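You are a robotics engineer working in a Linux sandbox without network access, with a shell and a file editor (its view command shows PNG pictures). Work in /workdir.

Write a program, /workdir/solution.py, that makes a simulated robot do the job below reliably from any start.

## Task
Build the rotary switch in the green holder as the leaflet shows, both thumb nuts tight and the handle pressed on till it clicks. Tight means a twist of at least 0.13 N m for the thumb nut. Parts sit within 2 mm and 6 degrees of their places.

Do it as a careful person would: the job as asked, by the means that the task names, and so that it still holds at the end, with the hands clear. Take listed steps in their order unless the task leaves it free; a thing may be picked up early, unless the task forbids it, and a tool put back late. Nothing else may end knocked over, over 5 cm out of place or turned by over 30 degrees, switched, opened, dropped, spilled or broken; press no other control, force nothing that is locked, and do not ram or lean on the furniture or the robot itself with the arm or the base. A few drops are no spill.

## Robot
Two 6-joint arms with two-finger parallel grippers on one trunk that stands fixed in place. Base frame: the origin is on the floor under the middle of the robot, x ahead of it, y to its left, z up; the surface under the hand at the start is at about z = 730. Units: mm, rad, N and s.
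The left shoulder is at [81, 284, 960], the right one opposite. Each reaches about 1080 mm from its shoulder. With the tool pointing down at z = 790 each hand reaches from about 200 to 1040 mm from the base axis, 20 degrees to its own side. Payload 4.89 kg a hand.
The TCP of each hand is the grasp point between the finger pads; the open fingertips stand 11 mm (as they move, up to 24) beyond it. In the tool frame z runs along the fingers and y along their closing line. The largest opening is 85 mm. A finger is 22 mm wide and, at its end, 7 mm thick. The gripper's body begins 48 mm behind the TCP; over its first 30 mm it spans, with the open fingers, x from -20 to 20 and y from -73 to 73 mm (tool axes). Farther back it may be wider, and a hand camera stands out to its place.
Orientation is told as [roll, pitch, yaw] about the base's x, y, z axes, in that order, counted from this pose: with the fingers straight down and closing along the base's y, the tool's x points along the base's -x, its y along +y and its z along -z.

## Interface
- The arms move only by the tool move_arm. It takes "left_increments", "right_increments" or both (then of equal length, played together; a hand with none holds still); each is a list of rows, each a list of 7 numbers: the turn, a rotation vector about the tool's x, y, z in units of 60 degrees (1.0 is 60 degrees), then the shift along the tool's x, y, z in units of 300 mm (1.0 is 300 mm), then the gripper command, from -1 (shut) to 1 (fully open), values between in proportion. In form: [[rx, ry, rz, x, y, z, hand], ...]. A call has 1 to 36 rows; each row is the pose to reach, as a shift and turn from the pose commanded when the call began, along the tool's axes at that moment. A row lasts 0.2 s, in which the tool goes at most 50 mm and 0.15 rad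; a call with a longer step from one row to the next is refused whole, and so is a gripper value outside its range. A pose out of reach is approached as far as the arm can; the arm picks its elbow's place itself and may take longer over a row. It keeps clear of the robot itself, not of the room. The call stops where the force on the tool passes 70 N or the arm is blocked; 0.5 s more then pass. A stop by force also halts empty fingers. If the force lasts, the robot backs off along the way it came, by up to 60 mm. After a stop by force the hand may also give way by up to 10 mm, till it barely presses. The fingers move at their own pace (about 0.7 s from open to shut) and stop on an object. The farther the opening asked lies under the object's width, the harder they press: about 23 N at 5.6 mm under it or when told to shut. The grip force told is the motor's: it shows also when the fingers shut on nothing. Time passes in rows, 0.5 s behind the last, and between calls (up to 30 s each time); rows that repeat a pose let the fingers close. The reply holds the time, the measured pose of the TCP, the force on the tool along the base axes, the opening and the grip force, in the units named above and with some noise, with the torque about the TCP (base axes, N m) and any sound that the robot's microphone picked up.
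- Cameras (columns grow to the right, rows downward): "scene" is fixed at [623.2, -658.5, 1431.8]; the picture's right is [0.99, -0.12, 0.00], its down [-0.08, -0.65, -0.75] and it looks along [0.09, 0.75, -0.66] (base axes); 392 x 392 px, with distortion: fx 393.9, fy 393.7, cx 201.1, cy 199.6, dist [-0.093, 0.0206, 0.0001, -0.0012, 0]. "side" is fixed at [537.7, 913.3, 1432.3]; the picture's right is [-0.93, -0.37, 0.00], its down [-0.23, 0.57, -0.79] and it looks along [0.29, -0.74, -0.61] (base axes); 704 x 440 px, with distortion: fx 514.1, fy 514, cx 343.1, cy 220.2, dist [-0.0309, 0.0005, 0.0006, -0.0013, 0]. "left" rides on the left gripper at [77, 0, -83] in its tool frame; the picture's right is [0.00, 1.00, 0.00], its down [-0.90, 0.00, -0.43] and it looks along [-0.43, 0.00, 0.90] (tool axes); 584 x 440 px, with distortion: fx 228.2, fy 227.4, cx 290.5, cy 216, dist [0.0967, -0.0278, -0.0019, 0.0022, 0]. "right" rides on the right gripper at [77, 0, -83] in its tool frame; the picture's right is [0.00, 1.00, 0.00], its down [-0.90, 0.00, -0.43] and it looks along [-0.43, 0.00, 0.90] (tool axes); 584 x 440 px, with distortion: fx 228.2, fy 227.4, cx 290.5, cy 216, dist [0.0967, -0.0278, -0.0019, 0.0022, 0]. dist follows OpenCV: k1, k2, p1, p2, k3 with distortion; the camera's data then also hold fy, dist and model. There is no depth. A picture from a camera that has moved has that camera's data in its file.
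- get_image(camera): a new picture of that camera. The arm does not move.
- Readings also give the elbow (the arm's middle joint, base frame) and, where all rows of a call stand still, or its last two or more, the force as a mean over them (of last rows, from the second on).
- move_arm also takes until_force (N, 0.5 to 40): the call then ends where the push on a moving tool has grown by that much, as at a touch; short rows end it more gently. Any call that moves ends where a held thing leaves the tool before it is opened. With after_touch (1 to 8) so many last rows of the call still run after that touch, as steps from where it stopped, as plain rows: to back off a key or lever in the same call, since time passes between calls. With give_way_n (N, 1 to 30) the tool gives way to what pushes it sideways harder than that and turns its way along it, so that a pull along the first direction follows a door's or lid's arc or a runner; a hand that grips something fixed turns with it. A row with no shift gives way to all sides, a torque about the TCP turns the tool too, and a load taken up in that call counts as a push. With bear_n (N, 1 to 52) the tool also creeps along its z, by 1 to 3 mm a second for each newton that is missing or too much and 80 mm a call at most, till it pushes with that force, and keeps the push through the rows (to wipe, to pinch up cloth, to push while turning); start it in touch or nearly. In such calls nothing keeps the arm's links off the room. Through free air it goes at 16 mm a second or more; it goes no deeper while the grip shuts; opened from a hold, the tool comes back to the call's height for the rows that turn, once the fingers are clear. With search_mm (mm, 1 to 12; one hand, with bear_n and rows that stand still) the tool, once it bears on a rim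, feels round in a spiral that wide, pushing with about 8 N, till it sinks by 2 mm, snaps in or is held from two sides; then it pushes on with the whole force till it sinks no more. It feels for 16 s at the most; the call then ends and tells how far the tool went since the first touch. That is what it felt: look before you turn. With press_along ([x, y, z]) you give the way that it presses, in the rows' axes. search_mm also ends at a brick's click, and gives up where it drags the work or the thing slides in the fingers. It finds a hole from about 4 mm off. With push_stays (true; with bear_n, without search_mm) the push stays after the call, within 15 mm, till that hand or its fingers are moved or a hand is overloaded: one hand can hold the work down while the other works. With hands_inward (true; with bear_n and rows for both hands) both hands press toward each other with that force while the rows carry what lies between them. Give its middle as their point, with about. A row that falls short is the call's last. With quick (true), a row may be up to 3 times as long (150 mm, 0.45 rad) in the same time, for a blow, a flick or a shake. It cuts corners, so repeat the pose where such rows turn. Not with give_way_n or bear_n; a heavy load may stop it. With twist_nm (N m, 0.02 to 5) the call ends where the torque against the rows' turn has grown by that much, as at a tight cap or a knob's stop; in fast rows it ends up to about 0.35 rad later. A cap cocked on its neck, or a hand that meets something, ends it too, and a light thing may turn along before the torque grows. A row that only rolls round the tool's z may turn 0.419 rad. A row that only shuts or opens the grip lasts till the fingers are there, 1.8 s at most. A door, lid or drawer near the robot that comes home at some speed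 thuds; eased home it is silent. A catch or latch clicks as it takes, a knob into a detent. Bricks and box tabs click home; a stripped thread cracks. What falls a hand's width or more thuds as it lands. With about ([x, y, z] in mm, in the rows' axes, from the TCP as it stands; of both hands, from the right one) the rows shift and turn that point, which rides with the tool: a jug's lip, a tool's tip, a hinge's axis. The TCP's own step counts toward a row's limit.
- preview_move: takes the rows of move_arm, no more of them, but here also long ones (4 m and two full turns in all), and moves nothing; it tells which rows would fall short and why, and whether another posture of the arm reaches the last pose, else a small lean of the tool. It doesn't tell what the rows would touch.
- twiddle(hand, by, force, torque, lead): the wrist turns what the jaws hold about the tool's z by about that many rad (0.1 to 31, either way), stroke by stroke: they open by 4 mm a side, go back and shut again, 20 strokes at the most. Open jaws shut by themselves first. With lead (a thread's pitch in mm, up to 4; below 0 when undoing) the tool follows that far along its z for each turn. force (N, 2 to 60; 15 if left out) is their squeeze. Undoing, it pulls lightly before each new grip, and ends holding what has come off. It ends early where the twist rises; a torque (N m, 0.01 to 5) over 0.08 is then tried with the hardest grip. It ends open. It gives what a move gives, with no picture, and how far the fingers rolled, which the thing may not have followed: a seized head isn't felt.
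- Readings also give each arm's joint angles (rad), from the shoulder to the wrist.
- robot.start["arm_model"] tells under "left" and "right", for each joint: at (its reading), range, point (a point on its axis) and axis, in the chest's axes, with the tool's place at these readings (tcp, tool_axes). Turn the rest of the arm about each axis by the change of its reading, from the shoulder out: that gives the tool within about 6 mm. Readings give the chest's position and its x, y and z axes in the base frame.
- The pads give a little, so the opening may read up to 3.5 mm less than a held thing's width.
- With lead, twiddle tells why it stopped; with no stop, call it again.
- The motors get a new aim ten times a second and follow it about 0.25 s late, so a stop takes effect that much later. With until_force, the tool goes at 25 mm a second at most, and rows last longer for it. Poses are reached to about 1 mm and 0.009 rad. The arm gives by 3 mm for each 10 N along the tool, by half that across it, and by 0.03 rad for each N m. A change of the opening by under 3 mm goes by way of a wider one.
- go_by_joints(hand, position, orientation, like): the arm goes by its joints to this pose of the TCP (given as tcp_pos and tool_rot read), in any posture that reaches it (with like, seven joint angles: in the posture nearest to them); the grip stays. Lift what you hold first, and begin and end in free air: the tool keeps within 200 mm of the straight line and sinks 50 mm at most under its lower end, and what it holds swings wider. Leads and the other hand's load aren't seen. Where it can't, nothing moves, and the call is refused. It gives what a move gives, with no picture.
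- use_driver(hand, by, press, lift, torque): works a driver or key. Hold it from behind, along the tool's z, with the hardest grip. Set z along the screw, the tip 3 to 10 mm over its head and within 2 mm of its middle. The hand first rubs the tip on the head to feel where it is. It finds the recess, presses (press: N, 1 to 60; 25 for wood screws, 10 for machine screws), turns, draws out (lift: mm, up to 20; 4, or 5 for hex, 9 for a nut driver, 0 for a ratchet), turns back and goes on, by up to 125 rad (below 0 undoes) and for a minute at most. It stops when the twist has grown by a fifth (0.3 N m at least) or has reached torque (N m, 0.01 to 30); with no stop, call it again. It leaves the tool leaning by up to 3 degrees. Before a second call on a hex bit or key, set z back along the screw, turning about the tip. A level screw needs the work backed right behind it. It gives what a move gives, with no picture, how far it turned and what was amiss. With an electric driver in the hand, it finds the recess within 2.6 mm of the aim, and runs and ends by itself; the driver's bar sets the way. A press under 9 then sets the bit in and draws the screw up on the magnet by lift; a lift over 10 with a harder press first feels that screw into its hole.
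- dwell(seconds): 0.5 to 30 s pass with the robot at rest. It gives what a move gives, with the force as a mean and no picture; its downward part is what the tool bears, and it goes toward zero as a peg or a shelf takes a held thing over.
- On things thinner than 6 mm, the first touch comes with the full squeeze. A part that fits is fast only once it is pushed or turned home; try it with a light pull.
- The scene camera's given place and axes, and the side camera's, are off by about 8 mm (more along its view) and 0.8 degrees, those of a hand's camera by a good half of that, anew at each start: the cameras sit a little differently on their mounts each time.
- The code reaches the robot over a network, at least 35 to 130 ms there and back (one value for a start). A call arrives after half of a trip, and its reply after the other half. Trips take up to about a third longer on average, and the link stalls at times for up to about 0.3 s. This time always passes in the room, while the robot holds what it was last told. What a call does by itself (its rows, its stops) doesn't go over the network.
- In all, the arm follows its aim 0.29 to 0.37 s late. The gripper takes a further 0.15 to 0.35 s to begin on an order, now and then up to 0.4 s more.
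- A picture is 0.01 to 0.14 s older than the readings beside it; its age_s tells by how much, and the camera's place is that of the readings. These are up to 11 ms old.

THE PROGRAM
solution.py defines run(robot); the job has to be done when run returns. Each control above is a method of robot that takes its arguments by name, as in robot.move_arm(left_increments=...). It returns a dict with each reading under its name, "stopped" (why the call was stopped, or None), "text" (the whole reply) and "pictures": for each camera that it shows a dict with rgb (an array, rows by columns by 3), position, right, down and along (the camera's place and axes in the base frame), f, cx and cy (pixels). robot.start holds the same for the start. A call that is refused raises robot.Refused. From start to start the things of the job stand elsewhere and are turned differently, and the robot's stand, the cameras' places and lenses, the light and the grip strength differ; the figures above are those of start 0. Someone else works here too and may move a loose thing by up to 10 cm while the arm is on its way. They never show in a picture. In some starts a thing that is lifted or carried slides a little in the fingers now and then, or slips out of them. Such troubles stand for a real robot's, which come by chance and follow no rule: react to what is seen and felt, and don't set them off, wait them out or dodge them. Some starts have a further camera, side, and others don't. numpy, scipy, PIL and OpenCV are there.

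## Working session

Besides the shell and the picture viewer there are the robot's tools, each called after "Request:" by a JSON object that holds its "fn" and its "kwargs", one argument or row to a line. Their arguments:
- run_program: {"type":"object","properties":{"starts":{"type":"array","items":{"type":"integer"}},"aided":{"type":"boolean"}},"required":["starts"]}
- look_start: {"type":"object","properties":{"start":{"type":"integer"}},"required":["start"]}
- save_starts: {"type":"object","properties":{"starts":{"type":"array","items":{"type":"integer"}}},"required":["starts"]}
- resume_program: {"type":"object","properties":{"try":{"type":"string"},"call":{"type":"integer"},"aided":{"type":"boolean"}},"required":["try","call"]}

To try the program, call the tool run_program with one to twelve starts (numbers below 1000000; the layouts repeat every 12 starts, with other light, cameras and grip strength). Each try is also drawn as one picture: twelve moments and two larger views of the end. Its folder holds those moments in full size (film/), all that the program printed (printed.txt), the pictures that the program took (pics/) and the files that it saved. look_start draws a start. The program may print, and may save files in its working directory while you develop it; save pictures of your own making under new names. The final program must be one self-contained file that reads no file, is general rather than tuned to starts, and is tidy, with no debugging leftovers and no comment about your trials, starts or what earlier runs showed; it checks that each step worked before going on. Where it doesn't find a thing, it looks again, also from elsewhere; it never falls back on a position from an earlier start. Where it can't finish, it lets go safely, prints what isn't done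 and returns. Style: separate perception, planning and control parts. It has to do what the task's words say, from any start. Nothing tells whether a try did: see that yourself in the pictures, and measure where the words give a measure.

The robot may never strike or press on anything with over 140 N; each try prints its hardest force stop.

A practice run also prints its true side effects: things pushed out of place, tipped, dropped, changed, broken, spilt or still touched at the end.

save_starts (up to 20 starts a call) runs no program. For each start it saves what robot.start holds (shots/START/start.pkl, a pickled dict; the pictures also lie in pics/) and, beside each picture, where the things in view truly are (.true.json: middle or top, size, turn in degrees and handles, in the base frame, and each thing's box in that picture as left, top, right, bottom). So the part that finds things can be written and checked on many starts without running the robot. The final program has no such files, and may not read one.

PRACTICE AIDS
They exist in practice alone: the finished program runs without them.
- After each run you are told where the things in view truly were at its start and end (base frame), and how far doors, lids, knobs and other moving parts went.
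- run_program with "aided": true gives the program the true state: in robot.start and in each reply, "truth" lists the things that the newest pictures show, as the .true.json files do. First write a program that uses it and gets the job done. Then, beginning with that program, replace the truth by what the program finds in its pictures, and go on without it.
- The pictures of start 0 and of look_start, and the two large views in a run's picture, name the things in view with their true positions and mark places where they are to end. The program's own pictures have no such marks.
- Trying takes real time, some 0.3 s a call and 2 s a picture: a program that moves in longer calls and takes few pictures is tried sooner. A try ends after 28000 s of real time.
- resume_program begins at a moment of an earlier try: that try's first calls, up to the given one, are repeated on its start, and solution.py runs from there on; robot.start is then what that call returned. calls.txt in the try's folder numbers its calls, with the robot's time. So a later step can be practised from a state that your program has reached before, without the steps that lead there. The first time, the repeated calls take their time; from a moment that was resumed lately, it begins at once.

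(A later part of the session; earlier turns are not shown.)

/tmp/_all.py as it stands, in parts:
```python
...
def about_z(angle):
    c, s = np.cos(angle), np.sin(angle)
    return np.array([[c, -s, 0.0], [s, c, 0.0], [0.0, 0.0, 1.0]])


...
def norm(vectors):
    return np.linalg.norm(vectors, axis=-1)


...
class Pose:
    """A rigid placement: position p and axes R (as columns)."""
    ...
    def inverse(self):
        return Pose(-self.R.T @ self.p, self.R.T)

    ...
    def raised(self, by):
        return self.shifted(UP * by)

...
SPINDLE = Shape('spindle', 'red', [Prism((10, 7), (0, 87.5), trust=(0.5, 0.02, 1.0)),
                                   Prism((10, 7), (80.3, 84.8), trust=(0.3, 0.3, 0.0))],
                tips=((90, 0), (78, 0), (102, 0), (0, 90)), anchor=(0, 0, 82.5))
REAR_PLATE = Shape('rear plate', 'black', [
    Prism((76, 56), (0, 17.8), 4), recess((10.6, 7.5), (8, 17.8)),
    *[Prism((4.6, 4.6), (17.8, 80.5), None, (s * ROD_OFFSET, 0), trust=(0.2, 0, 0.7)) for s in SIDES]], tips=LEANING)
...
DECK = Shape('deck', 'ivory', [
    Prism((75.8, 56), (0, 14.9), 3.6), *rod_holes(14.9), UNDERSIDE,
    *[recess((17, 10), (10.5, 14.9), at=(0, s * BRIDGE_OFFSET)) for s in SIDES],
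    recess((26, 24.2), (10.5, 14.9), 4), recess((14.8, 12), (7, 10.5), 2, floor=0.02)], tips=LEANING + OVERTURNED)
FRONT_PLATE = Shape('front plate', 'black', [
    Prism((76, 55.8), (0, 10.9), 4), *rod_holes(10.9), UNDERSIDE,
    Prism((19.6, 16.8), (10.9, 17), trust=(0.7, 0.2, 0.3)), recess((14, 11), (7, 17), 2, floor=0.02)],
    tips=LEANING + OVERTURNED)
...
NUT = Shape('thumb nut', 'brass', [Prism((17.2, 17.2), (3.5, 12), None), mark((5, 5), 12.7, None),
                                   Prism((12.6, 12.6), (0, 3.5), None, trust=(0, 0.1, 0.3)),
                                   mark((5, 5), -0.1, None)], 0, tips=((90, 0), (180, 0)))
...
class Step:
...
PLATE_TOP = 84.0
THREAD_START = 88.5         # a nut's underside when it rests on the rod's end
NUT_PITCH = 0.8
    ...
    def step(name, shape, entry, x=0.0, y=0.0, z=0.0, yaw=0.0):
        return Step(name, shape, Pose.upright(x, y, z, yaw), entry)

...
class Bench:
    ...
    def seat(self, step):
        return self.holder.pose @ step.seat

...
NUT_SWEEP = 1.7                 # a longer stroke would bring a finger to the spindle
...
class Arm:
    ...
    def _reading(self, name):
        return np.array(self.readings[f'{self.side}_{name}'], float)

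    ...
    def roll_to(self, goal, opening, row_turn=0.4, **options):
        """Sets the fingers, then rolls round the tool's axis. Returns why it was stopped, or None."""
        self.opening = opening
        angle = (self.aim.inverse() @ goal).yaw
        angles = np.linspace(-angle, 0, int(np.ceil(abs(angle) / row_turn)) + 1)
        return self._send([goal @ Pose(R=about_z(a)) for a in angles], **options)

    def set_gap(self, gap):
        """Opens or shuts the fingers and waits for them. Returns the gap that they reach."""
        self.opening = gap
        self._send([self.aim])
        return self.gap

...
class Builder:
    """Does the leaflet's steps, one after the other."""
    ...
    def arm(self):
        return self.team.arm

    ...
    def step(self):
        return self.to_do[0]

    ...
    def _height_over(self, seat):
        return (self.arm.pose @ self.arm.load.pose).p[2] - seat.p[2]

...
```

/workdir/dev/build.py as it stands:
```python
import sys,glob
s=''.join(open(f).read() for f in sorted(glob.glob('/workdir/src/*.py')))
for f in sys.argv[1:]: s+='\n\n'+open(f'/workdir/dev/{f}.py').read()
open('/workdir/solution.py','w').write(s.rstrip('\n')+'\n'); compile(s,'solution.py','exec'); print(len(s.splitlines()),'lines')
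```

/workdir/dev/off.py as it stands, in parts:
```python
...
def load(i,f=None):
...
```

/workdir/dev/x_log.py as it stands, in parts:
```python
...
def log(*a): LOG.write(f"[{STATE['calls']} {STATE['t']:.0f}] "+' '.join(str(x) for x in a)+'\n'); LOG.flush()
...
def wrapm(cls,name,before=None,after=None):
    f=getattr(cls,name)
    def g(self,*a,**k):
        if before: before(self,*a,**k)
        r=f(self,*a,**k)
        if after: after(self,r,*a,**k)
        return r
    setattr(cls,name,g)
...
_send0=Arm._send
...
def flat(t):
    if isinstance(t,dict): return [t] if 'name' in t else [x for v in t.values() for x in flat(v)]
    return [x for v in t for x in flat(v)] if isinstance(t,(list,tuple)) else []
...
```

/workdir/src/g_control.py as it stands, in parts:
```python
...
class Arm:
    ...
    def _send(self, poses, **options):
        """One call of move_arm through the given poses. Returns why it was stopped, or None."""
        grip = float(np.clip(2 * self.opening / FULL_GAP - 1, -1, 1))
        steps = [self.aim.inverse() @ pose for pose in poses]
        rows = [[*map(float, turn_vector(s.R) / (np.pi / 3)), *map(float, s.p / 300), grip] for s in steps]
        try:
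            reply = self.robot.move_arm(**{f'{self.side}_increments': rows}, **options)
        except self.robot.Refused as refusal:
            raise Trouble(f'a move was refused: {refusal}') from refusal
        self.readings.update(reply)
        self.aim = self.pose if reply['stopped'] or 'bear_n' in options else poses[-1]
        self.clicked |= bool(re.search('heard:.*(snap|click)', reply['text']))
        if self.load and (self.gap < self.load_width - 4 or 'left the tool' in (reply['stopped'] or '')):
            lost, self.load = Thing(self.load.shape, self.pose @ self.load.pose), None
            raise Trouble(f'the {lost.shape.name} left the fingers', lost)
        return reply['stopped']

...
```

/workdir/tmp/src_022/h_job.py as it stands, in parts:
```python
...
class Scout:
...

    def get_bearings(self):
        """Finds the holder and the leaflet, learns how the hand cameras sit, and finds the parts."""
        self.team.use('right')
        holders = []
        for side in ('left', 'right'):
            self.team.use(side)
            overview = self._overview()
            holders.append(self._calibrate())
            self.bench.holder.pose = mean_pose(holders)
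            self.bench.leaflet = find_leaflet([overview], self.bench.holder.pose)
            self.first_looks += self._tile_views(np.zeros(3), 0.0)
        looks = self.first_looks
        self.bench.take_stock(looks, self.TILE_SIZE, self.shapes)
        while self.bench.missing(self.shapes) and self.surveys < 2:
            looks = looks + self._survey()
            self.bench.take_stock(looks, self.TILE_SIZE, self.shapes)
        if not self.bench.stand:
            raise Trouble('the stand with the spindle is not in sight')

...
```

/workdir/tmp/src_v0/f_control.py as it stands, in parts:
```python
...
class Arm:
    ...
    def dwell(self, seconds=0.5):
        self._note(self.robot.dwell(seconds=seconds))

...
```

```bash
cd /workdir/runs; for s in 6006 6010 6001; do echo == $s; grep -n "twist_nm" 022_start$s/log.txt | sed -e 's/_screw_down\/roll_to//' | cut -c1-330; done; ls 022_start6006; cat 022_start6006/printed.txt | head -40
```

```text
== 6006
467:[341 818]      r  10 {'twist_nm': 0.2} p [640.1  24.1 844.7] F [-0.2  0.5 -0.4] T [0.01 0.02 0.03] gap 16.7 25.8 
508:[382 915]      r  10 {'twist_nm': 0.2} p [640.5  24.1 843.9] F [ 0.4 -0.7  0.3] T [-0.02  0.02  0.03] gap 16.9 25.7 
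511:[385 922]      r  10 {'twist_nm': 0.2} p [640.5  24.1 843.7] F [-0.2  0.3 -0.6] T [-0.03  0.    0.  ] gap 16.9 25.6 
514:[388 930]      r  10 {'twist_nm': 0.2} p [640.2  24.2 845.1] F [-0.4 -0.2  2.8] T [-0.03  0.01  0.03] gap 16.6 25.2 
517:[391 936]      r  10 {'twist_nm': 0.2} p [640.3  24.1 844.3] F [-1.   0.3 -0.6] T [ 0.02 -0.02  0.11] gap 16.2 26.0 
520:[394 942]      r  10 {'twist_nm': 0.2} p [640.5  24.1 844.2] F [ 0.4  0.8 -0.4] T [-0.01  0.   -0.09] gap 16.9 25.9 stopped in row 6 (right hand): the torque grew by the amount asked; the commanded pose is now the measured one
523:[397 946]      r  23 {'twist_nm': 0.2} p [640.1  24.  844.2] F [ 0.2  0.  -0.5] T [ 0.04 -0.01 -0.01] gap 17.6 26.3 stopped in row 4 (right hand): the torque grew by the amount asked; the commanded pose is now the measured one
549:[416 984]      r  10 {'twist_nm': 0.2} p [640.3  86.5 844.5] F [ 1.1  1.1 -0.1] T [-0.02  0.03  0.03] gap 16.9 25.3 
590:[457 1085]      r  10 {'twist_nm': 0.2} p [640.   86.6 844.2] F [-0.4  0.6  0. ] T [-0.03 -0.02  0.01] gap 16.5 25.2 
593:[460 1091]      r  10 {'twist_nm': 0.2} p [639.9  86.5 844.1] F [ 0.5 -0.8  0.2] T [ 0.   -0.03 -0.02] gap 17.0 26.0 
596:[463 1098]      r  10 {'twist_nm': 0.2} p [639.9  86.5 844. ] F [0.3 0.  0.5] T [ 0.01  0.04 -0.02] gap 16.7 25.4 
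599:[466 1104]      r  10 {'twist_nm': 0.2} p [639.9  86.4 844.2] F [-0.4 -2.  -0.2] T [-0.02  0.    0.1 ] gap 16.6 26.2 
602:[469 1110]      r  10 {'twist_nm': 0.2} p [640.1  86.7 844.3] F [-0.1 -0.1 -1.6] T [-0.02  0.01 -0.12] gap 16.9 26.3 stopped in row 6 (right hand): the torque grew by the amount asked; the commanded pose is now the measured one
605:[472 1115]      r  23 {'twist_nm': 0.2} p [640.   86.6 844.3] F [-0.4 -0.1 -0.6] T [0.01 0.   0.  ] gap 16.8 25.7 stopped in row 4 (right hand): the torque grew by the amount asked; the commanded pose is now the measured one
== 6010
594:[446 1031]      r  10 {'twist_nm': 0.2} p [839.8 -76.1 844.3] F [ 1.7  2.6 -0.5] T [ 0.02 -0.05  0.03] gap 17.7 21.3 
635:[487 1135]      r  10 {'twist_nm': 0.2} p [839.7 -75.9 844.3] F [ 0.8 -0.8  0.3] T [-0.01  0.01  0.03] gap 16.8 20.2 
638:[490 1141]      r  10 {'twist_nm': 0.2} p [839.9 -76.1 844.5] F [-0.8 -2.6  2. ] T [-0.02  0.    0.01] gap 17.0 20.3 
641:[493 1148]      r  10 {'twist_nm': 0.2} p [840.1 -75.8 843.8] F [ 0.2 -0.7 -0.6] T [-0.01 -0.03  0.02] gap 16.9 20.5 
644:[496 1154]      r  10 {'twist_nm': 0.2} p [839.9 -76.  844.1] F [-0.1 -0.7  2.8] T [-0.02  0.01  0.11] gap 16.9 21.1 
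647:[499 1159]      r  10 {'twist_nm': 0.2} p [840.  -75.9 844.1] F [1.6 0.  0.2] T [-0.01 -0.05 -0.13] gap 16.5 20.9 stopped in row 5 (right hand): the torque grew by the amount asked; the commanded pose is now the measured one
650:[502 1165]      r  23 {'twist_nm': 0.2} p [839.4 -75.6 843.8] F [-0.3  0.5  0.4] T [-0.05 -0.01  0.02] gap 16.9 20.3 stopped in row 11 (right hand): the torque grew by the amount asked; the commanded pose is now the measured one
680:[525 1204]      r  10 {'twist_nm': 0.2} p [840.2 -14.1 844.8] F [ 0.8 -0.3  1.7] T [ 0.   -0.01  0.02] gap 16.8 20.5 
717:[562 1292]      r  10 {'twist_nm': 0.2} p [840.  -14.1 844.3] F [ 0.2  0.1 -0.1] T [0.   0.04 0.  ] gap 16.4 20.5 
720:[565 1299]      r  10 {'twist_nm': 0.2} p [840.2 -13.9 843.8] F [-0.5  0.6  0.3] T [0.04 0.01 0.02] gap 16.7 21.0 
723:[568 1305]      r  10 {'twist_nm': 0.2} p [839.9 -14.3 844.7] F [-1.1  2.3  1.5] T [0.05 0.02 0.  ] gap 16.7 20.7 
726:[571 1311]      r  10 {'twist_nm': 0.2} p [839.5 -14.3 844. ] F [ 1.1  0.2 -0.2] T [-0.01  0.01  0.02] gap 16.7 21.0 
729:[574 1318]      r  10 {'twist_nm': 0.2} p [839.8 -13.8 844.6] F [-1.9 -0.8  0. ] T [-0.02  0.06  0.03] gap 16.8 20.7 
732:[577 1324]      r  10 {'twist_nm': 0.2} p [839.8 -13.9 844.7] F [ 0.  -0.6 -0.3] T [-0.03 -0.02  0.08] gap 16.9 21.1 
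735:[580 1331]      r  10 {'twist_nm': 0.2} p [840.  -14.2 844.5] F [-1.3 -0.2  0.2] T [ 0.    0.03 -0.08] gap 17.0 20.6 stopped in row 7 (right hand): the torque grew by the amount asked; the commanded pose is now the measured one
738:[583 1336]      r  23 {'twist_nm': 0.2} p [840.  -13.9 844.5] F [-0.7  0.7  0.7] T [ 0.04  0.02 -0.09] gap 16.7 20.3 stopped in row 5 (right hand): the torque grew by the amount asked; the commanded pose is now the measured one
== 6001
575:[433 1170]      r  10 {'twist_nm': 0.2} p [789.8  23.9 844.7] F [ 1.  -0.8 -0.3] T [0.04 0.02 0.02] gap 16.8 42.1 
616:[474 1271]      r  10 {'twist_nm': 0.2} p [790.1  24.  844.1] F [ 0.5 -0.2  0.1] T [-0.01 -0.03  0.02] gap 17.0 41.5 
619:[477 1278]      r  10 {'twist_nm': 0.2} p [790.2  24.  844.1] F [-0.2  0.1  0.6] T [-0.01 -0.01  0.04] gap 17.9 41.9 
622:[480 1284]      r  10 {'twist_nm': 0.2} p [790.   23.9 844. ] F [-1.  -0.3 -0.6] T [0.01 0.03 0.06] gap 18.1 41.8 
625:[483 1291]      r  10 {'twist_nm': 0.2} p [790.2  24.1 844.2] F [ 1.7 -1.5  0.1] T [ 0.03 -0.03 -0.1 ] gap 17.5 41.0 stopped in row 8 (right hand): the torque grew by the amount asked; the commanded pose is now the measured one
628:[486 1295]      r  23 {'twist_nm': 0.2} p [789.2  24.7 844.5] F [ 1.6  1.  -0.1] T [-0.02 -0.01 -0.18] gap 16.3 41.7 stopped in row 4 (right hand): the torque grew by the amount asked; the commanded pose is now the measured one
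653:[504 1338]      l  10 {'twist_nm': 0.2} p [790.4  86.  844.9] F [ 1.2 -0.2 -0.2] T [-0.08 -0.15  0.03] gap 17.7 41.7 
694:[545 1436]      l  10 {'twist_nm': 0.2} p [789.7  86.1 844.3] F [-0.4  0.2  0.1] T [0.01 0.   0.03] gap 17.2 41.6 
697:[548 1443]      l  10 {'twist_nm': 0.2} p [789.7  85.9 844.1] F [-0.2 -0.1 -0.7] T [ 0.04 -0.03 -0.03] gap 17.5 41.7 
700:[551 1451]      l  10 {'twist_nm': 0.2} p [789.4  85.9 845.6] F [-0.7  0.7  2.4] T [-0.05 -0.07  0.01] gap 17.8 42.1 
703:[554 1458]      l  10 {'twist_nm': 0.2} p [789.9  86.2 844.3] F [-0.4  0.6  0.7] T [-0.01  0.03 -0.14] gap 17.5 41.4 stopped in row 9 (left hand): the torque grew by the amount asked; the commanded pose is now the measured one
706:[557 1463]      l  23 {'twist_nm': 0.2} p [789.4  86.2 845.2] F [-1.4 -1.  -0.1] T [ 0.02 -0.01 -0.19] gap 16.7 42.3 stopped in row 7 (left hand): the torque grew by the amount asked; the commanded pose is now the measured one
calls.txt
film
film.png
log.txt
pics
printed.txt
solution.py
v
```

```bash
cd /workdir/dev; cat > x_nut.py <<'EOF'
_sd=Builder._screw_down
def _screw(s,seat):
    _sd(s,seat); arm=s.arm
    arm.set_gap(24); arm.set_gap(0); base=arm.aim; out=[]
    for k in range(0,16):
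        _send0(arm,[base@Pose(R=about_z(0.03*k))]*5)
        out.append((round(float((base.inverse()@arm.pose).yaw),2),float(arm._reading('torque')[2])))
        if out[-1][1]>0.33: break
    log(' NUTTEST',arm._reading('finger_force'),out)
Builder._screw_down=_screw
EOF
python build.py x_log x_nut
```

```text
2432 lines
```

Request:
{"fn": "run_program", "kwargs": {
  "starts": [6004,6000,6010]
}}

```text
start 6004: the program ran to its end; ended at 1428 s after 613 calls; force stops 0; side effects: none; picture: runs/023_start6004/film.png
truly, at the start (base frame, mm): rear plate middle [609.0, 206.0, 771.0], turned -39.0 degrees; flat spindle middle [905.0, -180.0, 778.0], turned -90.0 degrees; contact deck middle [905.0, -22.0, 737.0], turned 42.0 degrees; red cam middle [975.0, -314.0, 735.0], turned 9.0 degrees; contact bridge middle [795.0, -199.0, 735.0], turned -15.0 degrees; contact bridge middle [838.0, -273.0, 735.0], turned 57.0 degrees; contact deck middle [756.0, 257.0, 737.0], turned 163.0 degrees; yellow cam middle [1045.0, -316.0, 735.0], turned -145.0 degrees; contact bridge middle [853.0, -147.0, 735.0], turned 84.0 degrees; contact bridge middle [683.0, -19.0, 735.0], turned -58.0 degrees; contact deck middle [875.0, 302.0, 737.0], turned -63.0 degrees; blue cam middle [899.0, 53.0, 735.0], turned 108.0 degrees; contact bridge middle [836.0, 76.0, 735.0], turned 85.0 degrees; contact bridge middle [789.0, -268.0, 735.0], turned 94.0 degrees; front plate middle [673.0, 92.0, 738.0], turned -117.0 degrees; marking plate middle [846.0, 156.0, 734.0], turned -72.0 degrees
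truly, at the end (base frame, mm): rear plate middle [790.0, -46.0, 781.0], turned 90.0 degrees; flat spindle middle [790.0, -46.0, 789.0], turned -90.0 degrees; contact deck middle [789.0, -46.0, 765.0], turned 90.0 degrees; red cam middle [790.0, -45.0, 774.0], turned 90.0 degrees; contact bridge middle [809.0, -46.0, 789.0], turned 90.0 degrees; contact deck middle [790.0, -45.0, 795.0], turned 90.0 degrees; yellow cam middle [790.0, -45.0, 789.0], turned -89.0 degrees; contact bridge middle [810.0, -45.0, 804.0], turned 90.0 degrees; contact bridge middle [771.0, -46.0, 774.0], turned -90.0 degrees; contact deck middle [790.0, -46.0, 780.0], turned -90.0 degrees; blue cam middle [790.0, -45.0, 804.0], turned 90.0 degrees; contact bridge middle [772.0, -45.0, 804.0], turned 90.0 degrees; contact bridge middle [771.0, -46.0, 789.0], turned 90.0 degrees; front plate middle [790.0, -45.0, 811.0], turned 90.0 degrees; marking plate middle [790.0, -45.0, 818.0], turned -91.0 degrees; thumb nut middle [790.0, -15.0, 820.0], turned -163.0 degrees

start 6000: the program ran to its end; ended at 1368 s after 636 calls; force stops 0; side effects: none; picture: runs/023_start6000/film.png
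truly, at the start (base frame, mm): rear plate middle [935.0, 50.0, 771.0], turned 5.0 degrees; flat spindle middle [955.0, -30.0, 778.0], turned -90.0 degrees; contact deck middle [708.0, 185.0, 737.0], turned 130.0 degrees; red cam middle [969.0, 144.0, 735.0], turned 146.0 degrees; contact bridge middle [766.0, 355.0, 735.0], turned 19.0 degrees; contact bridge middle [891.0, -202.0, 735.0], turned -154.0 degrees; contact deck middle [830.0, 462.0, 737.0], turned 13.0 degrees; yellow cam middle [689.0, 9.0, 735.0], turned -154.0 degrees; contact bridge middle [699.0, -164.0, 735.0], turned -95.0 degrees; contact bridge middle [985.0, -131.0, 735.0], turned 76.0 degrees; contact deck middle [882.0, 282.0, 737.0], turned -133.0 degrees; blue cam middle [833.0, -7.0, 735.0], turned -33.0 degrees; contact bridge middle [754.0, -15.0, 735.0], turned 95.0 degrees; contact bridge middle [641.0, -97.0, 735.0], turned 67.0 degrees; front plate middle [976.0, 531.0, 738.0], turned -42.0 degrees; marking plate middle [582.0, 276.0, 734.0], turned -152.0 degrees
truly, at the end (base frame, mm): rear plate middle [840.0, 105.0, 781.0], turned -90.0 degrees; flat spindle middle [840.0, 105.0, 789.0], turned -90.0 degrees; contact deck middle [840.0, 105.0, 795.0], turned 90.0 degrees; red cam middle [840.0, 105.0, 774.0], turned -90.0 degrees; contact bridge middle [859.0, 104.0, 774.0], turned -90.0 degrees; contact bridge middle [821.0, 105.0, 774.0], turned -89.0 degrees; contact deck middle [840.0, 104.0, 765.0], turned -90.0 degrees; yellow cam middle [840.0, 105.0, 789.0], turned -90.0 degrees; contact bridge middle [820.0, 104.0, 789.0], turned -90.0 degrees; contact bridge middle [822.0, 105.0, 804.0], turned -90.0 degrees; contact deck middle [839.0, 104.0, 780.0], turned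 90.0 degrees; blue cam middle [840.0, 105.0, 804.0], turned -90.0 degrees; contact bridge middle [858.0, 104.0, 789.0], turned -90.0 degrees; contact bridge middle [859.0, 105.0, 804.0], turned -90.0 degrees; front plate middle [840.0, 105.0, 811.0], turned 90.0 degrees; marking plate middle [840.0, 105.0, 818.0], turned 91.0 degrees
deck 1: the right hand did not get through (it fell short)

start 6010: the program ran to its end; ended at 1344 s after 618 calls; force stops 0; side effects: none; picture: runs/023_start6010/film.png
truly, at the start (base frame, mm): rear plate middle [681.0, 119.0, 771.0], turned 95.0 degrees; flat spindle middle [955.0, -180.0, 778.0], turned -90.0 degrees; contact deck middle [728.0, -17.0, 737.0], turned -95.0 degrees; red cam middle [670.0, -121.0, 735.0], turned 67.0 degrees; contact bridge middle [699.0, -306.0, 735.0], turned 59.0 degrees; contact bridge middle [600.0, -148.0, 735.0], turned 2.0 degrees; contact deck middle [868.0, 117.0, 737.0], turned -135.0 degrees; yellow cam middle [940.0, -118.0, 735.0], turned 151.0 degrees; contact bridge middle [955.0, -273.0, 735.0], turned 53.0 degrees; contact bridge middle [985.0, -122.0, 735.0], turned 40.0 degrees; contact deck middle [828.0, 308.0, 737.0], turned -129.0 degrees; blue cam middle [865.0, -177.0, 735.0], turned -15.0 degrees; contact bridge middle [843.0, -430.0, 735.0], turned 177.0 degrees; contact bridge middle [866.0, -278.0, 735.0], turned -118.0 degrees; front plate middle [968.0, 79.0, 738.0], turned -78.0 degrees; marking plate middle [719.0, 210.0, 734.0], turned 37.0 degrees
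truly, at the end (base frame, mm): rear plate middle [840.0, -45.0, 781.0], turned 90.0 degrees; flat spindle middle [840.0, -45.0, 789.0], turned -90.0 degrees; contact deck middle [840.0, -46.0, 765.0], turned -91.0 degrees; contact bridge middle [859.0, -45.0, 804.0], turned -91.0 degrees; contact deck middle [840.0, -45.0, 780.0], turned 89.0 degrees; yellow cam middle [840.0, -45.0, 789.0], turned 90.0 degrees; contact bridge middle [821.0, -46.0, 774.0], turned 89.0 degrees; contact bridge middle [821.0, -45.0, 804.0], turned 90.0 degrees; contact deck middle [840.0, -45.0, 795.0], turned 89.0 degrees; blue cam middle [840.0, -45.0, 804.0], turned 90.0 degrees; contact bridge middle [821.0, -45.0, 789.0], turned -90.0 degrees; contact bridge middle [859.0, -46.0, 774.0], turned 89.0 degrees; front plate middle [839.0, -45.0, 811.0], turned 90.0 degrees; marking plate middle [839.0, -45.0, 818.0], turned 90.0 degrees; thumb nut middle [840.0, -76.0, 820.0], turned -110.0 degrees; thumb nut middle [840.0, -14.0, 820.0], turned -33.0 degrees
```

```bash
cd /workdir/runs; grep -h NUTTEST 023_*/log.txt; grep -h "TROUBLE\|snap" 023_*/log.txt | cut -c1-250; grep -n -B8 -A3 "TROUBLE" 023_start6000/log.txt | cut -c1-260
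```

```text
[473 1041]  NUTTEST 37.6 [(-0.01, -0.02), (0.02, 0.08), (0.04, 0.11), (0.08, 0.08), (0.1, 0.06), (0.14, 0.12), (0.17, 0.13), (0.19, 0.16), (0.22, 0.16), (0.25, 0.14), (0.28, 0.12), (0.31, 0.18), (0.34, 0.15), (0.37, 0.16), (0.4, 0.16), (0.44, 0.18)]
[552 1227]  NUTTEST 37.6 [(-0.0, -0.01), (0.02, 0.09), (0.05, 0.14), (0.08, 0.13), (0.11, 0.14), (0.14, 0.14), (0.17, 0.15), (0.2, 0.15), (0.23, 0.19), (0.26, 0.17), (0.29, 0.15), (0.32, 0.15), (0.35, 0.2), (0.38, 0.25), (0.41, 0.19), (0.44, 0.23)]
[460 1086]  NUTTEST 39.5 [(-0.01, 0.02), (0.02, 0.12), (0.05, 0.14), (0.08, 0.14), (0.11, 0.13), (0.14, 0.14), (0.17, 0.18), (0.2, 0.17), (0.23, 0.19), (0.26, 0.18), (0.29, 0.25), (0.32, 0.19), (0.35, 0.2), (0.38, 0.17), (0.41, 0.23), (0.44, 0.18)]
[533 1276]  NUTTEST 39.4 [(-0.01, 0.04), (0.02, 0.18), (0.05, 0.12), (0.08, 0.13), (0.11, 0.12), (0.14, 0.14), (0.17, 0.16), (0.2, 0.17), (0.23, 0.15), (0.26, 0.19), (0.29, 0.15), (0.32, 0.19), (0.35, 0.13), (0.38, 0.15), (0.41, 0.14), (0.44, 0.14)]
[467 1045]  NUTTEST 21.0 [(-0.0, -0.01), (0.02, 0.1), (0.06, 0.06), (0.09, 0.14), (0.11, 0.11), (0.15, 0.12), (0.17, 0.18), (0.21, 0.08), (0.23, 0.11), (0.27, 0.1), (0.29, 0.1), (0.32, 0.09), (0.35, 0.11), (0.39, 0.09), (0.42, 0.12), (0.45, 0.08)]
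[542 1240]  NUTTEST 20.8 [(-0.01, -0.01), (0.02, 0.12), (0.05, 0.07), (0.08, 0.09), (0.11, 0.14), (0.13, 0.11), (0.17, 0.12), (0.2, 0.09), (0.23, 0.11), (0.26, 0.08), (0.29, 0.09), (0.32, 0.1), (0.35, 0.12), (0.38, 0.11), (0.41, 0.08), (0.44, 0.08)]
[107 323]  TROUBLE the right hand did not get through (it fell short)
[597 1351]      r _sink/feel 3 {'until_force': 6} p [836.6 105.9 861. ] F [-0.3  0.4  1. ] T [ 0.04 -0.01 -0.01] gap 12.9 37.5 heard: snap stopped in row 3 (right hand): force
[574 1412]      r _sink/feel 3 {'until_force': 6} p [789.9 -45.4 859.5] F [ 0.  -0.6  0.4] T [0.   0.01 0.  ] gap 12.9 39.7 heard: snap stopped in row 3 (right hand): force
[579 1328]      r _sink/feel 3 {'until_force': 6} p [839.9 -45.  859. ] F [ 0.2 -0.2  0.8] T [0.   0.01 0.02] gap 13.3 20.9 heard: snap stopped in row 3 (right hand): force
142-[103 311]      r _rise_over_switch/shift 6  p [833.5 108.5 876.6] F [-0.3 -0.4 -0.2] T [0.02 0.01 0.01] gap 16.1 0.1 
143-[104 312]      r _fit/set_gap 1  p [833.5 108.5 876.5] F [ 0.3  0.1 -0.3] T [ 0.    0.   -0.02] gap 85.4 0.1 
144-[105 312]      LOOK 030_spindle_confirm
145-[105 312]   PLACED spindle [0.02 0.77 0.06] [ 0.53 -0.5  -0.03] 0.53
146-[105 312] STEP deck 1 cpu 59
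147-[105 312]  TAKE deck [829.5 461.2 737.4] yaw 13 tilt 0 sc 0.71 left w 56.0 open 78 lean [-0.  0.] cost 0.7 cpu 59
148-[106 320]      r park/travel 30  p [ 513.5 -356.4 1009.6] F [-0.5 -0.2 -0.9] T [0.01 0.01 0.  ] gap 85.4 0.0 
149-[107 323]      r park/travel 13  p [ 431.3 -478.1 1038.7] F [ 0.6 -0.7  0.1] T [0.03 0.   0.  ] gap 85.4 0.1 
150:[107 323]  TROUBLE the right hand did not get through (it fell short)
151-[107 323]  RECOVER
152-[108 324]      r let_go/set_gap 1  p [ 431.3 -478.1 1038.7] F [-0.4  0.  -0.5] T [0.04 0.01 0.  ] gap 85.4 0.1 
153-[109 326]      r _recover/shift 6  p [ 420.5 -470.3 1080. ] F [-0.6  0.6  0. ] T [-0.04  0.02  0.02] gap 85.4 0.0 
```

```bash
cd /workdir/runs; ls -d * | tr '\n' ' '; grep -l twiddle */calls.txt | head; python - <<'EOF'
import json,glob
f=sorted(glob.glob('/workdir/shots/*/pics/*.true.json')+glob.glob('/workdir/shots/*/*.true.json'))
print(len(f))
seen=0
for x in f:
    d=json.load(open(x))
    L=d if isinstance(d,list) else d.get('things',d)
    for t in L:
        if 'nut' in str(t):
            print(x,t); seen+=1
    if seen>2: break
EOF
```

```text
002_start1 003_start1 004_start2 005_start2 006_start2 007_start2 008_start0 008_start1 008_start10 008_start11 008_start2 008_start3 008_start4 008_start5 008_start6 008_start7 008_start8 008_start9 009_start2 010_start2 011_start2 012_start2 013_start2 014_start2 015_start14 015_start17 016_start14 016_start17 017_start24 017_start26 017_start27 017_start28 017_start31 017_start34 018_start110 018_start113 018_start114 018_start115 018_start119 018_start38 018_start40 018_start42 019_start41 019_start43 019_start44 019_start45 020_start1001 020_start1004 020_start2002 020_start2005 020_start3003 020_start3006 021_start3007 021_start3010 021_start4008 021_start4011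 021_start5009 021_start5012 022_start6000 022_start6001 022_start6002 022_start6003 022_start6004 022_start6005 022_start6006 022_start6007 022_start6008 022_start6009 022_start6010 022_start6011 023_start6000 023_start6004 023_start6010 011_start2/calls.txt
48
```

```bash
cd /workdir/runs; grep -n twiddle 011_start2/calls.txt | cut -c1-300; ls 011_start2 012_start2 013_start2; grep -n -i -A3 "twiddle" 011_start2/printed.txt 011_start2/log.txt 2>/dev/null| cut -c1-400 | head -40; grep -n -i -B2 -A12 twiddle 011_start2/solution.py | head -80
```

```text
441:441 673.7 s twiddle
443:443 735.0 s twiddle
445:445 797.2 s twiddle
447:447 814.3 s twiddle
476:476 874.0 s twiddle
478:478 936.8 s twiddle
480:480 1011.9 s twiddle
011_start2:
01_rear_plate_held.pkl
01_rear_plate_lift.pkl
01_rear_plate_post.pkl
01_rear_plate_pre.pkl
02_spindle_held.pkl
02_spindle_lift.pkl
02_spindle_post.pkl
02_spindle_pre.pkl
03_deck_held.pkl
03_deck_lift.pkl
03_deck_post.pkl
03_deck_pre.pkl
04_red_cam_held.pkl
04_red_cam_lift.pkl
04_red_cam_post.pkl
04_red_cam_pre.pkl
05_bridge_held.pkl
05_bridge_lift.pkl
05_bridge_post.pkl
05_bridge_pre.pkl
06_bridge_held.pkl
06_bridge_lift.pkl
06_bridge_post.pkl
06_bridge_pre.pkl
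07_deck_held.pkl
07_deck_lift.pkl
07_deck_post.pkl
07_deck_pre.pkl
08_yellow_cam_held.pkl
08_yellow_cam_lift.pkl
08_yellow_cam_post.pkl
08_yellow_cam_pre.pkl
09_bridge_held.pkl
09_bridge_lift.pkl
09_bridge_post.pkl
09_bridge_pre.pkl
10_bridge_held.pkl
10_bridge_lift.pkl
10_bridge_post.pkl
10_bridge_pre.pkl
11_deck_held.pkl
11_deck_lift.pkl
11_deck_post.pkl
11_deck_pre.pkl
12_blue_cam_held.pkl
12_blue_cam_lift.pkl
12_blue_cam_post.pkl
12_blue_cam_pre.pkl
13_bridge_held.pkl
13_bridge_lift.pkl
13_bridge_post.pkl
13_bridge_pre.pkl
14_bridge_held.pkl
14_bridge_lift.pkl
14_bridge_post.pkl
14_bridge_pre.pkl
15_front_plate_held.pkl
15_front_plate_lift.pkl
15_front_plate_post.pkl
15_front_plate_pre.pkl
16_thumb_nut_held.pkl
16_thumb_nut_lift.pkl
16_thumb_nut_on.pkl
16_thumb_nut_post.pkl
16_thumb_nut_pre.pkl
16_thumb_nut_tw0.pkl
16_thumb_nut_tw1.pkl
16_thumb_nut_tw2.pkl
16_thumb_nut_tw3.pkl
17_thumb_nut_held.pkl
17_thumb_nut_lift.pkl
17_thumb_nut_on.pkl
17_thumb_nut_post.pkl
17_thumb_nut_pre.pkl
17_thumb_nut_tw0.pkl
17_thumb_nut_tw1.pkl
17_thumb_nut_tw2.pkl
18_marking_plate_held.pkl
18_marking_plate_lift.pkl
18_marking_plate_pre.pkl
calls.txt
film
film.png
pics
printed.txt
solution.py

012_start2:
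01_rear_plate_held.pkl
01_rear_plate_lift.pkl
01_rear_plate_post.pkl
01_rear_plate_pre.pkl
02_spindle_held.pkl
02_spindle_lift.pkl
02_spindle_post.pkl
02_spindle_pre.pkl
03_deck_held.pkl
03_deck_lift.pkl
03_deck_post.pkl
03_deck_pre.pkl
04_deck_held.pkl
04_deck_lift.pkl
04_deck_post.pkl
04_deck_pre.pkl
05_deck_held.pkl
05_deck_lift.pkl
05_deck_post.pkl
05_deck_pre.pkl
06_front_plate_held.pkl
06_front_plate_lift.pkl
06_front_plate_post.pkl
06_front_plate_pre.pkl
07_thumb_nut_held.pkl
07_thumb_nut_lift.pkl
07_thumb_nut_on.pkl
07_thumb_nut_post.pkl
07_thumb_nut_pre.pkl
07_thumb_nut_s0.pkl
07_thumb_nut_s1.pkl
07_thumb_nut_s10.pkl
08_thumb_nut_pre.pkl
calls.txt
film
film.png
pics
printed.txt
solution.py

013_start2:
07_post.pkl
08_thumb_nut_held.pkl
08_thumb_nut_lift.pkl
08_thumb_nut_post.pkl
08_thumb_nut_pre.pkl
09_marking_plate_pre.pkl
calls.txt
film
film.png
find.pkl
pics
printed.txt
solution.py
011_start2/printed.txt:135:  [673.7] twiddle: p [640.2  23.6 847.9] F [-0.4  0.4  0.7] T [0.   0.   0.01] gap 25.9 0.0 fingers rolled: 6.301 strokes: 3
011_start2/printed.txt-136-  rel [ 0.19 -0.53 -0.8 ] [-0.01  0.   -0.84] None
011_start2/printed.txt:137:  [735.0] twiddle: p [639.6  23.7 846.2] F [0.4 0.9 0.4] T [-0.02 -0.01  0.  ] gap 25.9 0.2 fingers rolled: 14.992 strokes: 6
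011_start2/printed.txt-138-  rel [-0.41 -0.43 -2.5 ] [-0.01  0.   -0.14] None
011_start2/printed.txt:139:  [797.2] twiddle: p [640.5  24.1 844.9] F [-0.7  0.  -0.9] T [-0.02  0.01  0.  ] gap 25.9 0.1 fingers rolled: 14.992 strokes: 7
011_start2/printed.txt-140-  rel [ 0.49 -0.03 -3.8 ] [-0.01  0.01  0.57] None
011_start2/printed.txt:141:  [814.3] twiddle: p [639.8  24.5 844.4] F [0.  0.1 1. ] T [ 0.01  0.   -0.01] gap 25.9 0.0 fingers rolled: 1.955 strokes: 3 stopped: the twist at the wrist rose to the torque asked for
011_start2/printed.txt-142-  rel [-0.21  0.37 -4.3 ] [-0.01 -0.01 -0.97] the twist at the wrist rose to the torque asked for
011_start2/printed.txt-143-  placed [0.41 0.27 0.51] [ 1.32 -2.08  0.01] 0.65
011_start2/printed.txt-144-17_thumb_nut right
--
011_start2/printed.txt:151:  [874.0] twiddle: p [639.8  85.7 847.8] F [-0.4  0.6  0.1] T [-0.01  0.    0.02] gap 27.7 0.0 fingers rolled: 6.301 strokes: 3
011_start2/printed.txt-152-  rel [-0.42 -0.22 -1.1 ] [-0.01  0.   -0.83] None
011_start2/printed.txt:153:  [936.8] twiddle: p [640.3  85.8 845.8] F [0.5 0.  0.2] T [-0.02  0.03  0.02] gap 27.3 0.0 fingers rolled: 14.992 strokes: 6
011_start2/printed.txt-154-  rel [ 0.08 -0.12 -3.1 ] [-0.01  0.01 -0.12] None
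011_start2/printed.txt:155:  [1011.9] twiddle: p [640.8  84.  855.4] F [-0.6 -0.4  0.7] T [ 0.01 -0.01 -0.02] gap 0.0 24.9 fingers rolled: 14.486 strokes: 6 stopped: the grip shut on nothing
011_start2/printed.txt-156-  rel [ 0.58 -1.92  6.5 ] [-0.01  0.01  0.93] the grip shut on nothing
011_start2/printed.txt-157-  placed [-0.81  0.31  1.96] [-1.51 -2.22  0.07] 0.08
011_start2/printed.txt-158-18_marking_plate left
992-        a.look(m.tag+'_on')
993-        for k in range(5):
994:            r=a._note(robot.twiddle(hand=a.side,by=15 if k else 6.3,force=15,torque=.18,lead=.8)); a.aim=a.pose; brief(a,'twiddle'); print('  rel',a.pose.p-m.G.p,a._reading('tool_rot'),r['stopped'])
995-            a.look(m.tag+f'_tw{k}')
996-            if r['stopped']: break
997-        m.T=m.at(31*sd,0,84); m.release(8)
998-    m.pick(MARKING_PLATE,P['marking plate'][0],'y',52,2); m.over(m.at(0,0,84),103); insert(m); m.release()
999-    m.pick(HANDLE,P['handle'][0],'y',11.2,12); a=m.a; m.over(m.at(0,0,92,QUARTER),103)
1000-    a.settle(m.G.raised(13),.35,8)
1001-    for f in (5,10,15,20):
1002-        a.shift(UP*-16,until_force=f); brief(a,'handle'); print('  rel',a.pose.p-m.G.p); a.look(m.tag+f'_f{f}')
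1003-        if 'click' in a.readings['text'] or -a.force[2]<-40: break
1004-    a.shift(UP*2); m.release()
```

```bash
cd /workdir/runs; python - <<'EOF'
import pickle,glob
n=0
for f in sorted(glob.glob('011_start2/1[67]_thumb*.pkl')+glob.glob('013_start2/*.pkl')):
    d=pickle.load(open(f,'rb'))
    if isinstance(d,dict):
        t=d.get('truth')
        print(f,list(d.keys())[:20] if n==0 else '', [x for x in (t or []) if 'nut' in str(x)][:2]); n+=1
for f in sorted(glob.glob('02[01]*/v/*nut*.pkl')):
    d=pickle.load(open(f,'rb'))
    t=[x for x in d['truth'] or [] if 'nut' in x['name']]
    if t: print(f,t); break
EOF
sed -n 1,80p 012_start2/printed.txt | grep -i -A40 "07_thumb" | cut -c1-200 | head -70
```

```text
011_start2/16_thumb_nut_held.pkl ['position', 'right', 'down', 'along', 'f', 'cx', 'cy', 'fy', 'dist', 'model', 'age_s', 'rgb', 'tcp', 'R', 'gap', 'side', 'mount'] []
011_start2/16_thumb_nut_lift.pkl  []
011_start2/16_thumb_nut_on.pkl  []
011_start2/16_thumb_nut_post.pkl  []
011_start2/16_thumb_nut_pre.pkl  []
011_start2/16_thumb_nut_tw0.pkl  []
011_start2/16_thumb_nut_tw1.pkl  []
011_start2/16_thumb_nut_tw2.pkl  []
011_start2/16_thumb_nut_tw3.pkl  []
011_start2/17_thumb_nut_held.pkl  []
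011_start2/17_thumb_nut_lift.pkl  []
011_start2/17_thumb_nut_on.pkl  []
011_start2/17_thumb_nut_post.pkl  []
011_start2/17_thumb_nut_pre.pkl  []
011_start2/17_thumb_nut_tw0.pkl  []
011_start2/17_thumb_nut_tw1.pkl  []
011_start2/17_thumb_nut_tw2.pkl  []
013_start2/07_post.pkl  []
013_start2/08_thumb_nut_held.pkl  []
013_start2/08_thumb_nut_lift.pkl  []
013_start2/08_thumb_nut_post.pkl  []
013_start2/08_thumb_nut_pre.pkl  []
013_start2/09_marking_plate_pre.pkl  []
013_start2/find.pkl  []
07_thumb_nut right
  seen [-0.5   1.59  0.  ] -2.0 0.7
  gap 16.8
  held expected [-0.15  0.   26.7 ] seen [-0.58  0.32 26.7 ] [0. 0. 0.] 0.51
  roll -1.1844943892805602
  [254.8] nut down: p [639.8  24.4 845.1] F [ 0.1 -1.2  0.6] T [-0.02  0.   -0.03] gap 16.8 34.0 stopped in row 2 (right hand): force
  rel [-0.2   0.29 -0.6 ] [-0.   -0.01 -0.71]
  [255.9] stroke 0 [-0.   -0.   -0.74]: p [639.6  24.5 845.1] F [ 0.9 -0.6 -0.7] T [-0.01  0.04  0.  ] gap 16.8 33.7 stopped in row 3 (right hand): the torque grew by the amount asked; the commanded p
  [257.1] dwell: p [639.6  24.5 845.1] F [1.2 0.3 0.1] T [-0.01  0.01  0.02] gap 16.8 33.8 
  [267.1] tight [ 0.    0.   -2.41]: p [639.7  24.2 844.5] F [ 0.8 -1.5 -2.8] T [-0.17 -0.07  0.01] gap 17.2 33.1 
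  [268.2] dwell: p [639.7  24.3 844.5] F [ 0.9  0.3 -3.5] T [-0.13 -0.1   0.  ] gap 17.2 33.3 
  [272.6] stroke 1 [ 0.    0.   -2.42]: p [640.   24.1 845.2] F [0.  0.5 2.4] T [-0.01  0.03  0.03] gap 16.8 8.9 
  [277.1] stroke 2 [ 0.01 -0.   -2.42]: p [639.8  24.5 844.7] F [ 1.2 -2.6  0.1] T [-0.04 -0.02  0.  ] gap 16.6 10.3 
  [282.6] stroke 3 [ 0.   -0.   -2.41]: p [640.2  24.6 844.7] F [-0.3  0.6  0.3] T [-0.03  0.01  0.  ] gap 16.7 10.1 
  [288.0] stroke 4 [ 0.01 -0.   -2.42]: p [639.9  24.2 844.4] F [-0.6 -2.9 -1.4] T [-0.07 -0.01  0.03] gap 17.1 10.6 
  [292.9] stroke 5 [ 0.   -0.   -2.41]: p [640.3  24.5 844.3] F [-1.8 -1.1  1.5] T [-0.01  0.02  0.01] gap 17.0 10.4 
  [298.3] stroke 6 [ 0.   -0.   -2.41]: p [640.3  24.8 844.8] F [ 0.9  1.7 -0.3] T [-0.03 -0.05  0.02] gap 17.2 10.1 
  [303.8] stroke 7 [ 0.   -0.   -2.41]: p [639.9  24.6 844.8] F [ 0.5 -0.5  0.6] T [-0.03 -0.01  0.  ] gap 16.8 9.6 
  [308.4] stroke 8 [ 0.   -0.   -2.41]: p [639.7  24.3 844.5] F [ 0.3 -1.1 -1.3] T [ 0.01 -0.05  0.01] gap 17.0 10.1 
  [313.2] stroke 9 [ 0.   -0.   -2.41]: p [639.8  24.  844.7] F [0.8 0.5 0.1] T [-0.03 -0.03  0.03] gap 17.0 9.8 
  [317.9] stroke 10 [ 0.   -0.   -2.41]: p [640.2  24.1 844.8] F [0.2 0.3 1.1] T [0.   0.02 0.04] gap 16.9 10.2 
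  [322.4] stroke 11 [ 0.   -0.   -2.41]: p [640.1  24.3 843.9] F [ 0.6 -1.1 -0.8] T [-0.01 -0.01 -0.01] gap 16.7 10.4 
  [327.0] stroke 12 [ 0.01  0.   -2.41]: p [640.   24.5 844.8] F [-1.2 -3.   1.5] T [-0.09  0.07 -0.01] gap 16.8 9.9 
  [331.6] stroke 13 [-0.    0.   -2.41]: p [640.2  24.4 844.2] F [1.1 0.  0. ] T [ 0.    0.03 -0.01] gap 16.5 9.3 
  [336.2] stroke 14 [ 0.    0.   -2.42]: p [640.7  24.6 844.8] F [-0.8 -0.5  0.2] T [-0.03 -0.02  0.  ] gap 16.9 10.0 
  [340.9] stroke 15 [ 0.    0.   -2.41]: p [639.8  24.2 844.8] F [1.2 1.6 0.4] T [ 0.03 -0.02 -0.01] gap 16.7 10.4 
  [345.9] stroke 16 [ 0.    0.   -2.41]: p [639.9  24.3 844.7] F [0.1 0.  0. ] T [0.02 0.03 0.01] gap 17.1 9.8 
  [350.6] stroke 17 [ 0.    0.   -2.41]: p [639.9  24.1 844.7] F [-0.3  0.3 -0.2] T [ 0.02 -0.01 -0.01] gap 16.8 10.7 
  [355.0] stroke 18 [ 0.    0.   -2.41]: p [640.3  24.3 844.7] F [ 0.  -0.1  1.1] T [ 0.   -0.04 -0.01] gap 16.8 9.9 
  [359.6] stroke 19 [ 0.   -0.   -2.41]: p [640.5  23.9 844.7] F [-1.3 -0.7  0.1] T [ 0.    0.03 -0.03] gap 16.8 9.8 
  [364.2] stroke 20 [ 0.01  0.   -2.42]: p [640.   24.5 844.8] F [ 1.8 -2.6  0.3] T [-0.04 -0.03  0.06] gap 16.9 10.0 
  [368.6] stroke 21 [-0.    0.   -2.41]: p [640.5  23.9 844.9] F [-0.1  2.  -0.1] T [0.01 0.02 0.  ] gap 16.9 9.6 
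  [373.0] stroke 22 [ 0.01  0.   -2.42]: p [640.6  24.3 844.9] F [ 0.3 -0.3 -0.7] T [ 0.01 -0.01  0.02] gap 16.7 9.3 
```

```bash
cd /workdir/dev; cat > x_nut.py <<'EOF'
def _short(s,r): s.to_do[:]=[st for st in s.to_do if st.shape in (REAR_PLATE,SPINDLE,DECK,FRONT_PLATE,NUT)]
wrapm(Scout,'get_bearings',after=_short)
def _screw(s,seat):
    arm=s.arm
    run = THREAD_START + min(s._height_over(seat), 0) - PLATE_TOP
    start, width = arm.aim.raised(-0.5), arm.load_width
    arm.load = None
    end = start @ Pose(R=about_z(NUT_SWEEP))
    light = int(run / NUT_PITCH * 2 * np.pi / NUT_SWEEP)
    last=[None]
    def note(tag,dwell=True):
        T=arm._reading('torque')[2]; txt=arm.readings['text']; heard=re.findall('heard:.*',txt); stop=arm.readings['stopped']
        if dwell:
            r=arm.robot.dwell(seconds=1.0); arm.readings.update(r); heard+=re.findall('heard:.*',r['text'])
        rep=arm.robot.get_image(camera=arm.side); L=[t for t in flat(rep.get('truth')) if 'nut' in t['name']]
        t=min(L,key=lambda t:norm(np.array(t.get('centre',t.get('middle',(0,0,0))))[:2]-seat.p[:2]),default=None)
        log(' NUT',tag,'hand',round(float((start.inverse()@arm.pose).yaw),2),'T',T,arm._reading('torque')[2],'grip',arm._reading('finger_force'),'gap',arm.gap,heard,(stop or '')[:30],t and {k:v for k,v in t.items() if k not in ('box','size','name')})
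        return heard
    def plain(n,angle,row):
        for k in range(n):
            arm.set_gap(0); arm.roll_to(start@Pose(R=about_z(angle)),0,row)
            if note(f'plain {angle} {row}'): return
            arm.roll_to(start,s.STROKE_GAP)
    for stroke in range(light):
        if stroke: arm.roll_to(end,s.LIGHT_GRIP)
        else: arm.set_gap(0); arm.roll_to(end,0,.2,twist_nm=.2)
        if stroke<2 or stroke>light-3: note('light',False)
        arm.roll_to(start,s.STROKE_GAP)
    if s.step.name[-1]=='1':
        for k in range(16):
            arm.set_gap(0); arm.roll_to(start@Pose(R=about_z(1.0)),0,.2); note('run')
            arm.roll_to(start,s.STROKE_GAP)
        plain(2,.4,.04); plain(3,1.6,.4)
    else:
        stops=0
        for k in range(16):
            arm.set_gap(0); stops=stops+1 if arm.roll_to(end,0,.08 if stops else .2,twist_nm=.2) else 0
            note('mine'); arm.roll_to(start,s.STROKE_GAP)
            if stops==2: break
        plain(1,.1,.05)
        for torque in (.13,.16,.2,.25):
            r=arm.robot.twiddle(hand=arm.side,by=1.2,force=30,torque=torque,lead=.8); arm.readings.update(r); arm.aim=arm.pose
            log('  ',r['text'].replace('\n',' | ')[-260:]); note(f'twiddle {torque}',False); arm.roll_to(start,s.STROKE_GAP)
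            plain(1,.1,.05)
        plain(5,1.0,.2)
    arm.set_gap(0)
Builder._screw_down=_screw
EOF
python build.py x_log x_nut
```

```text
2469 lines
```

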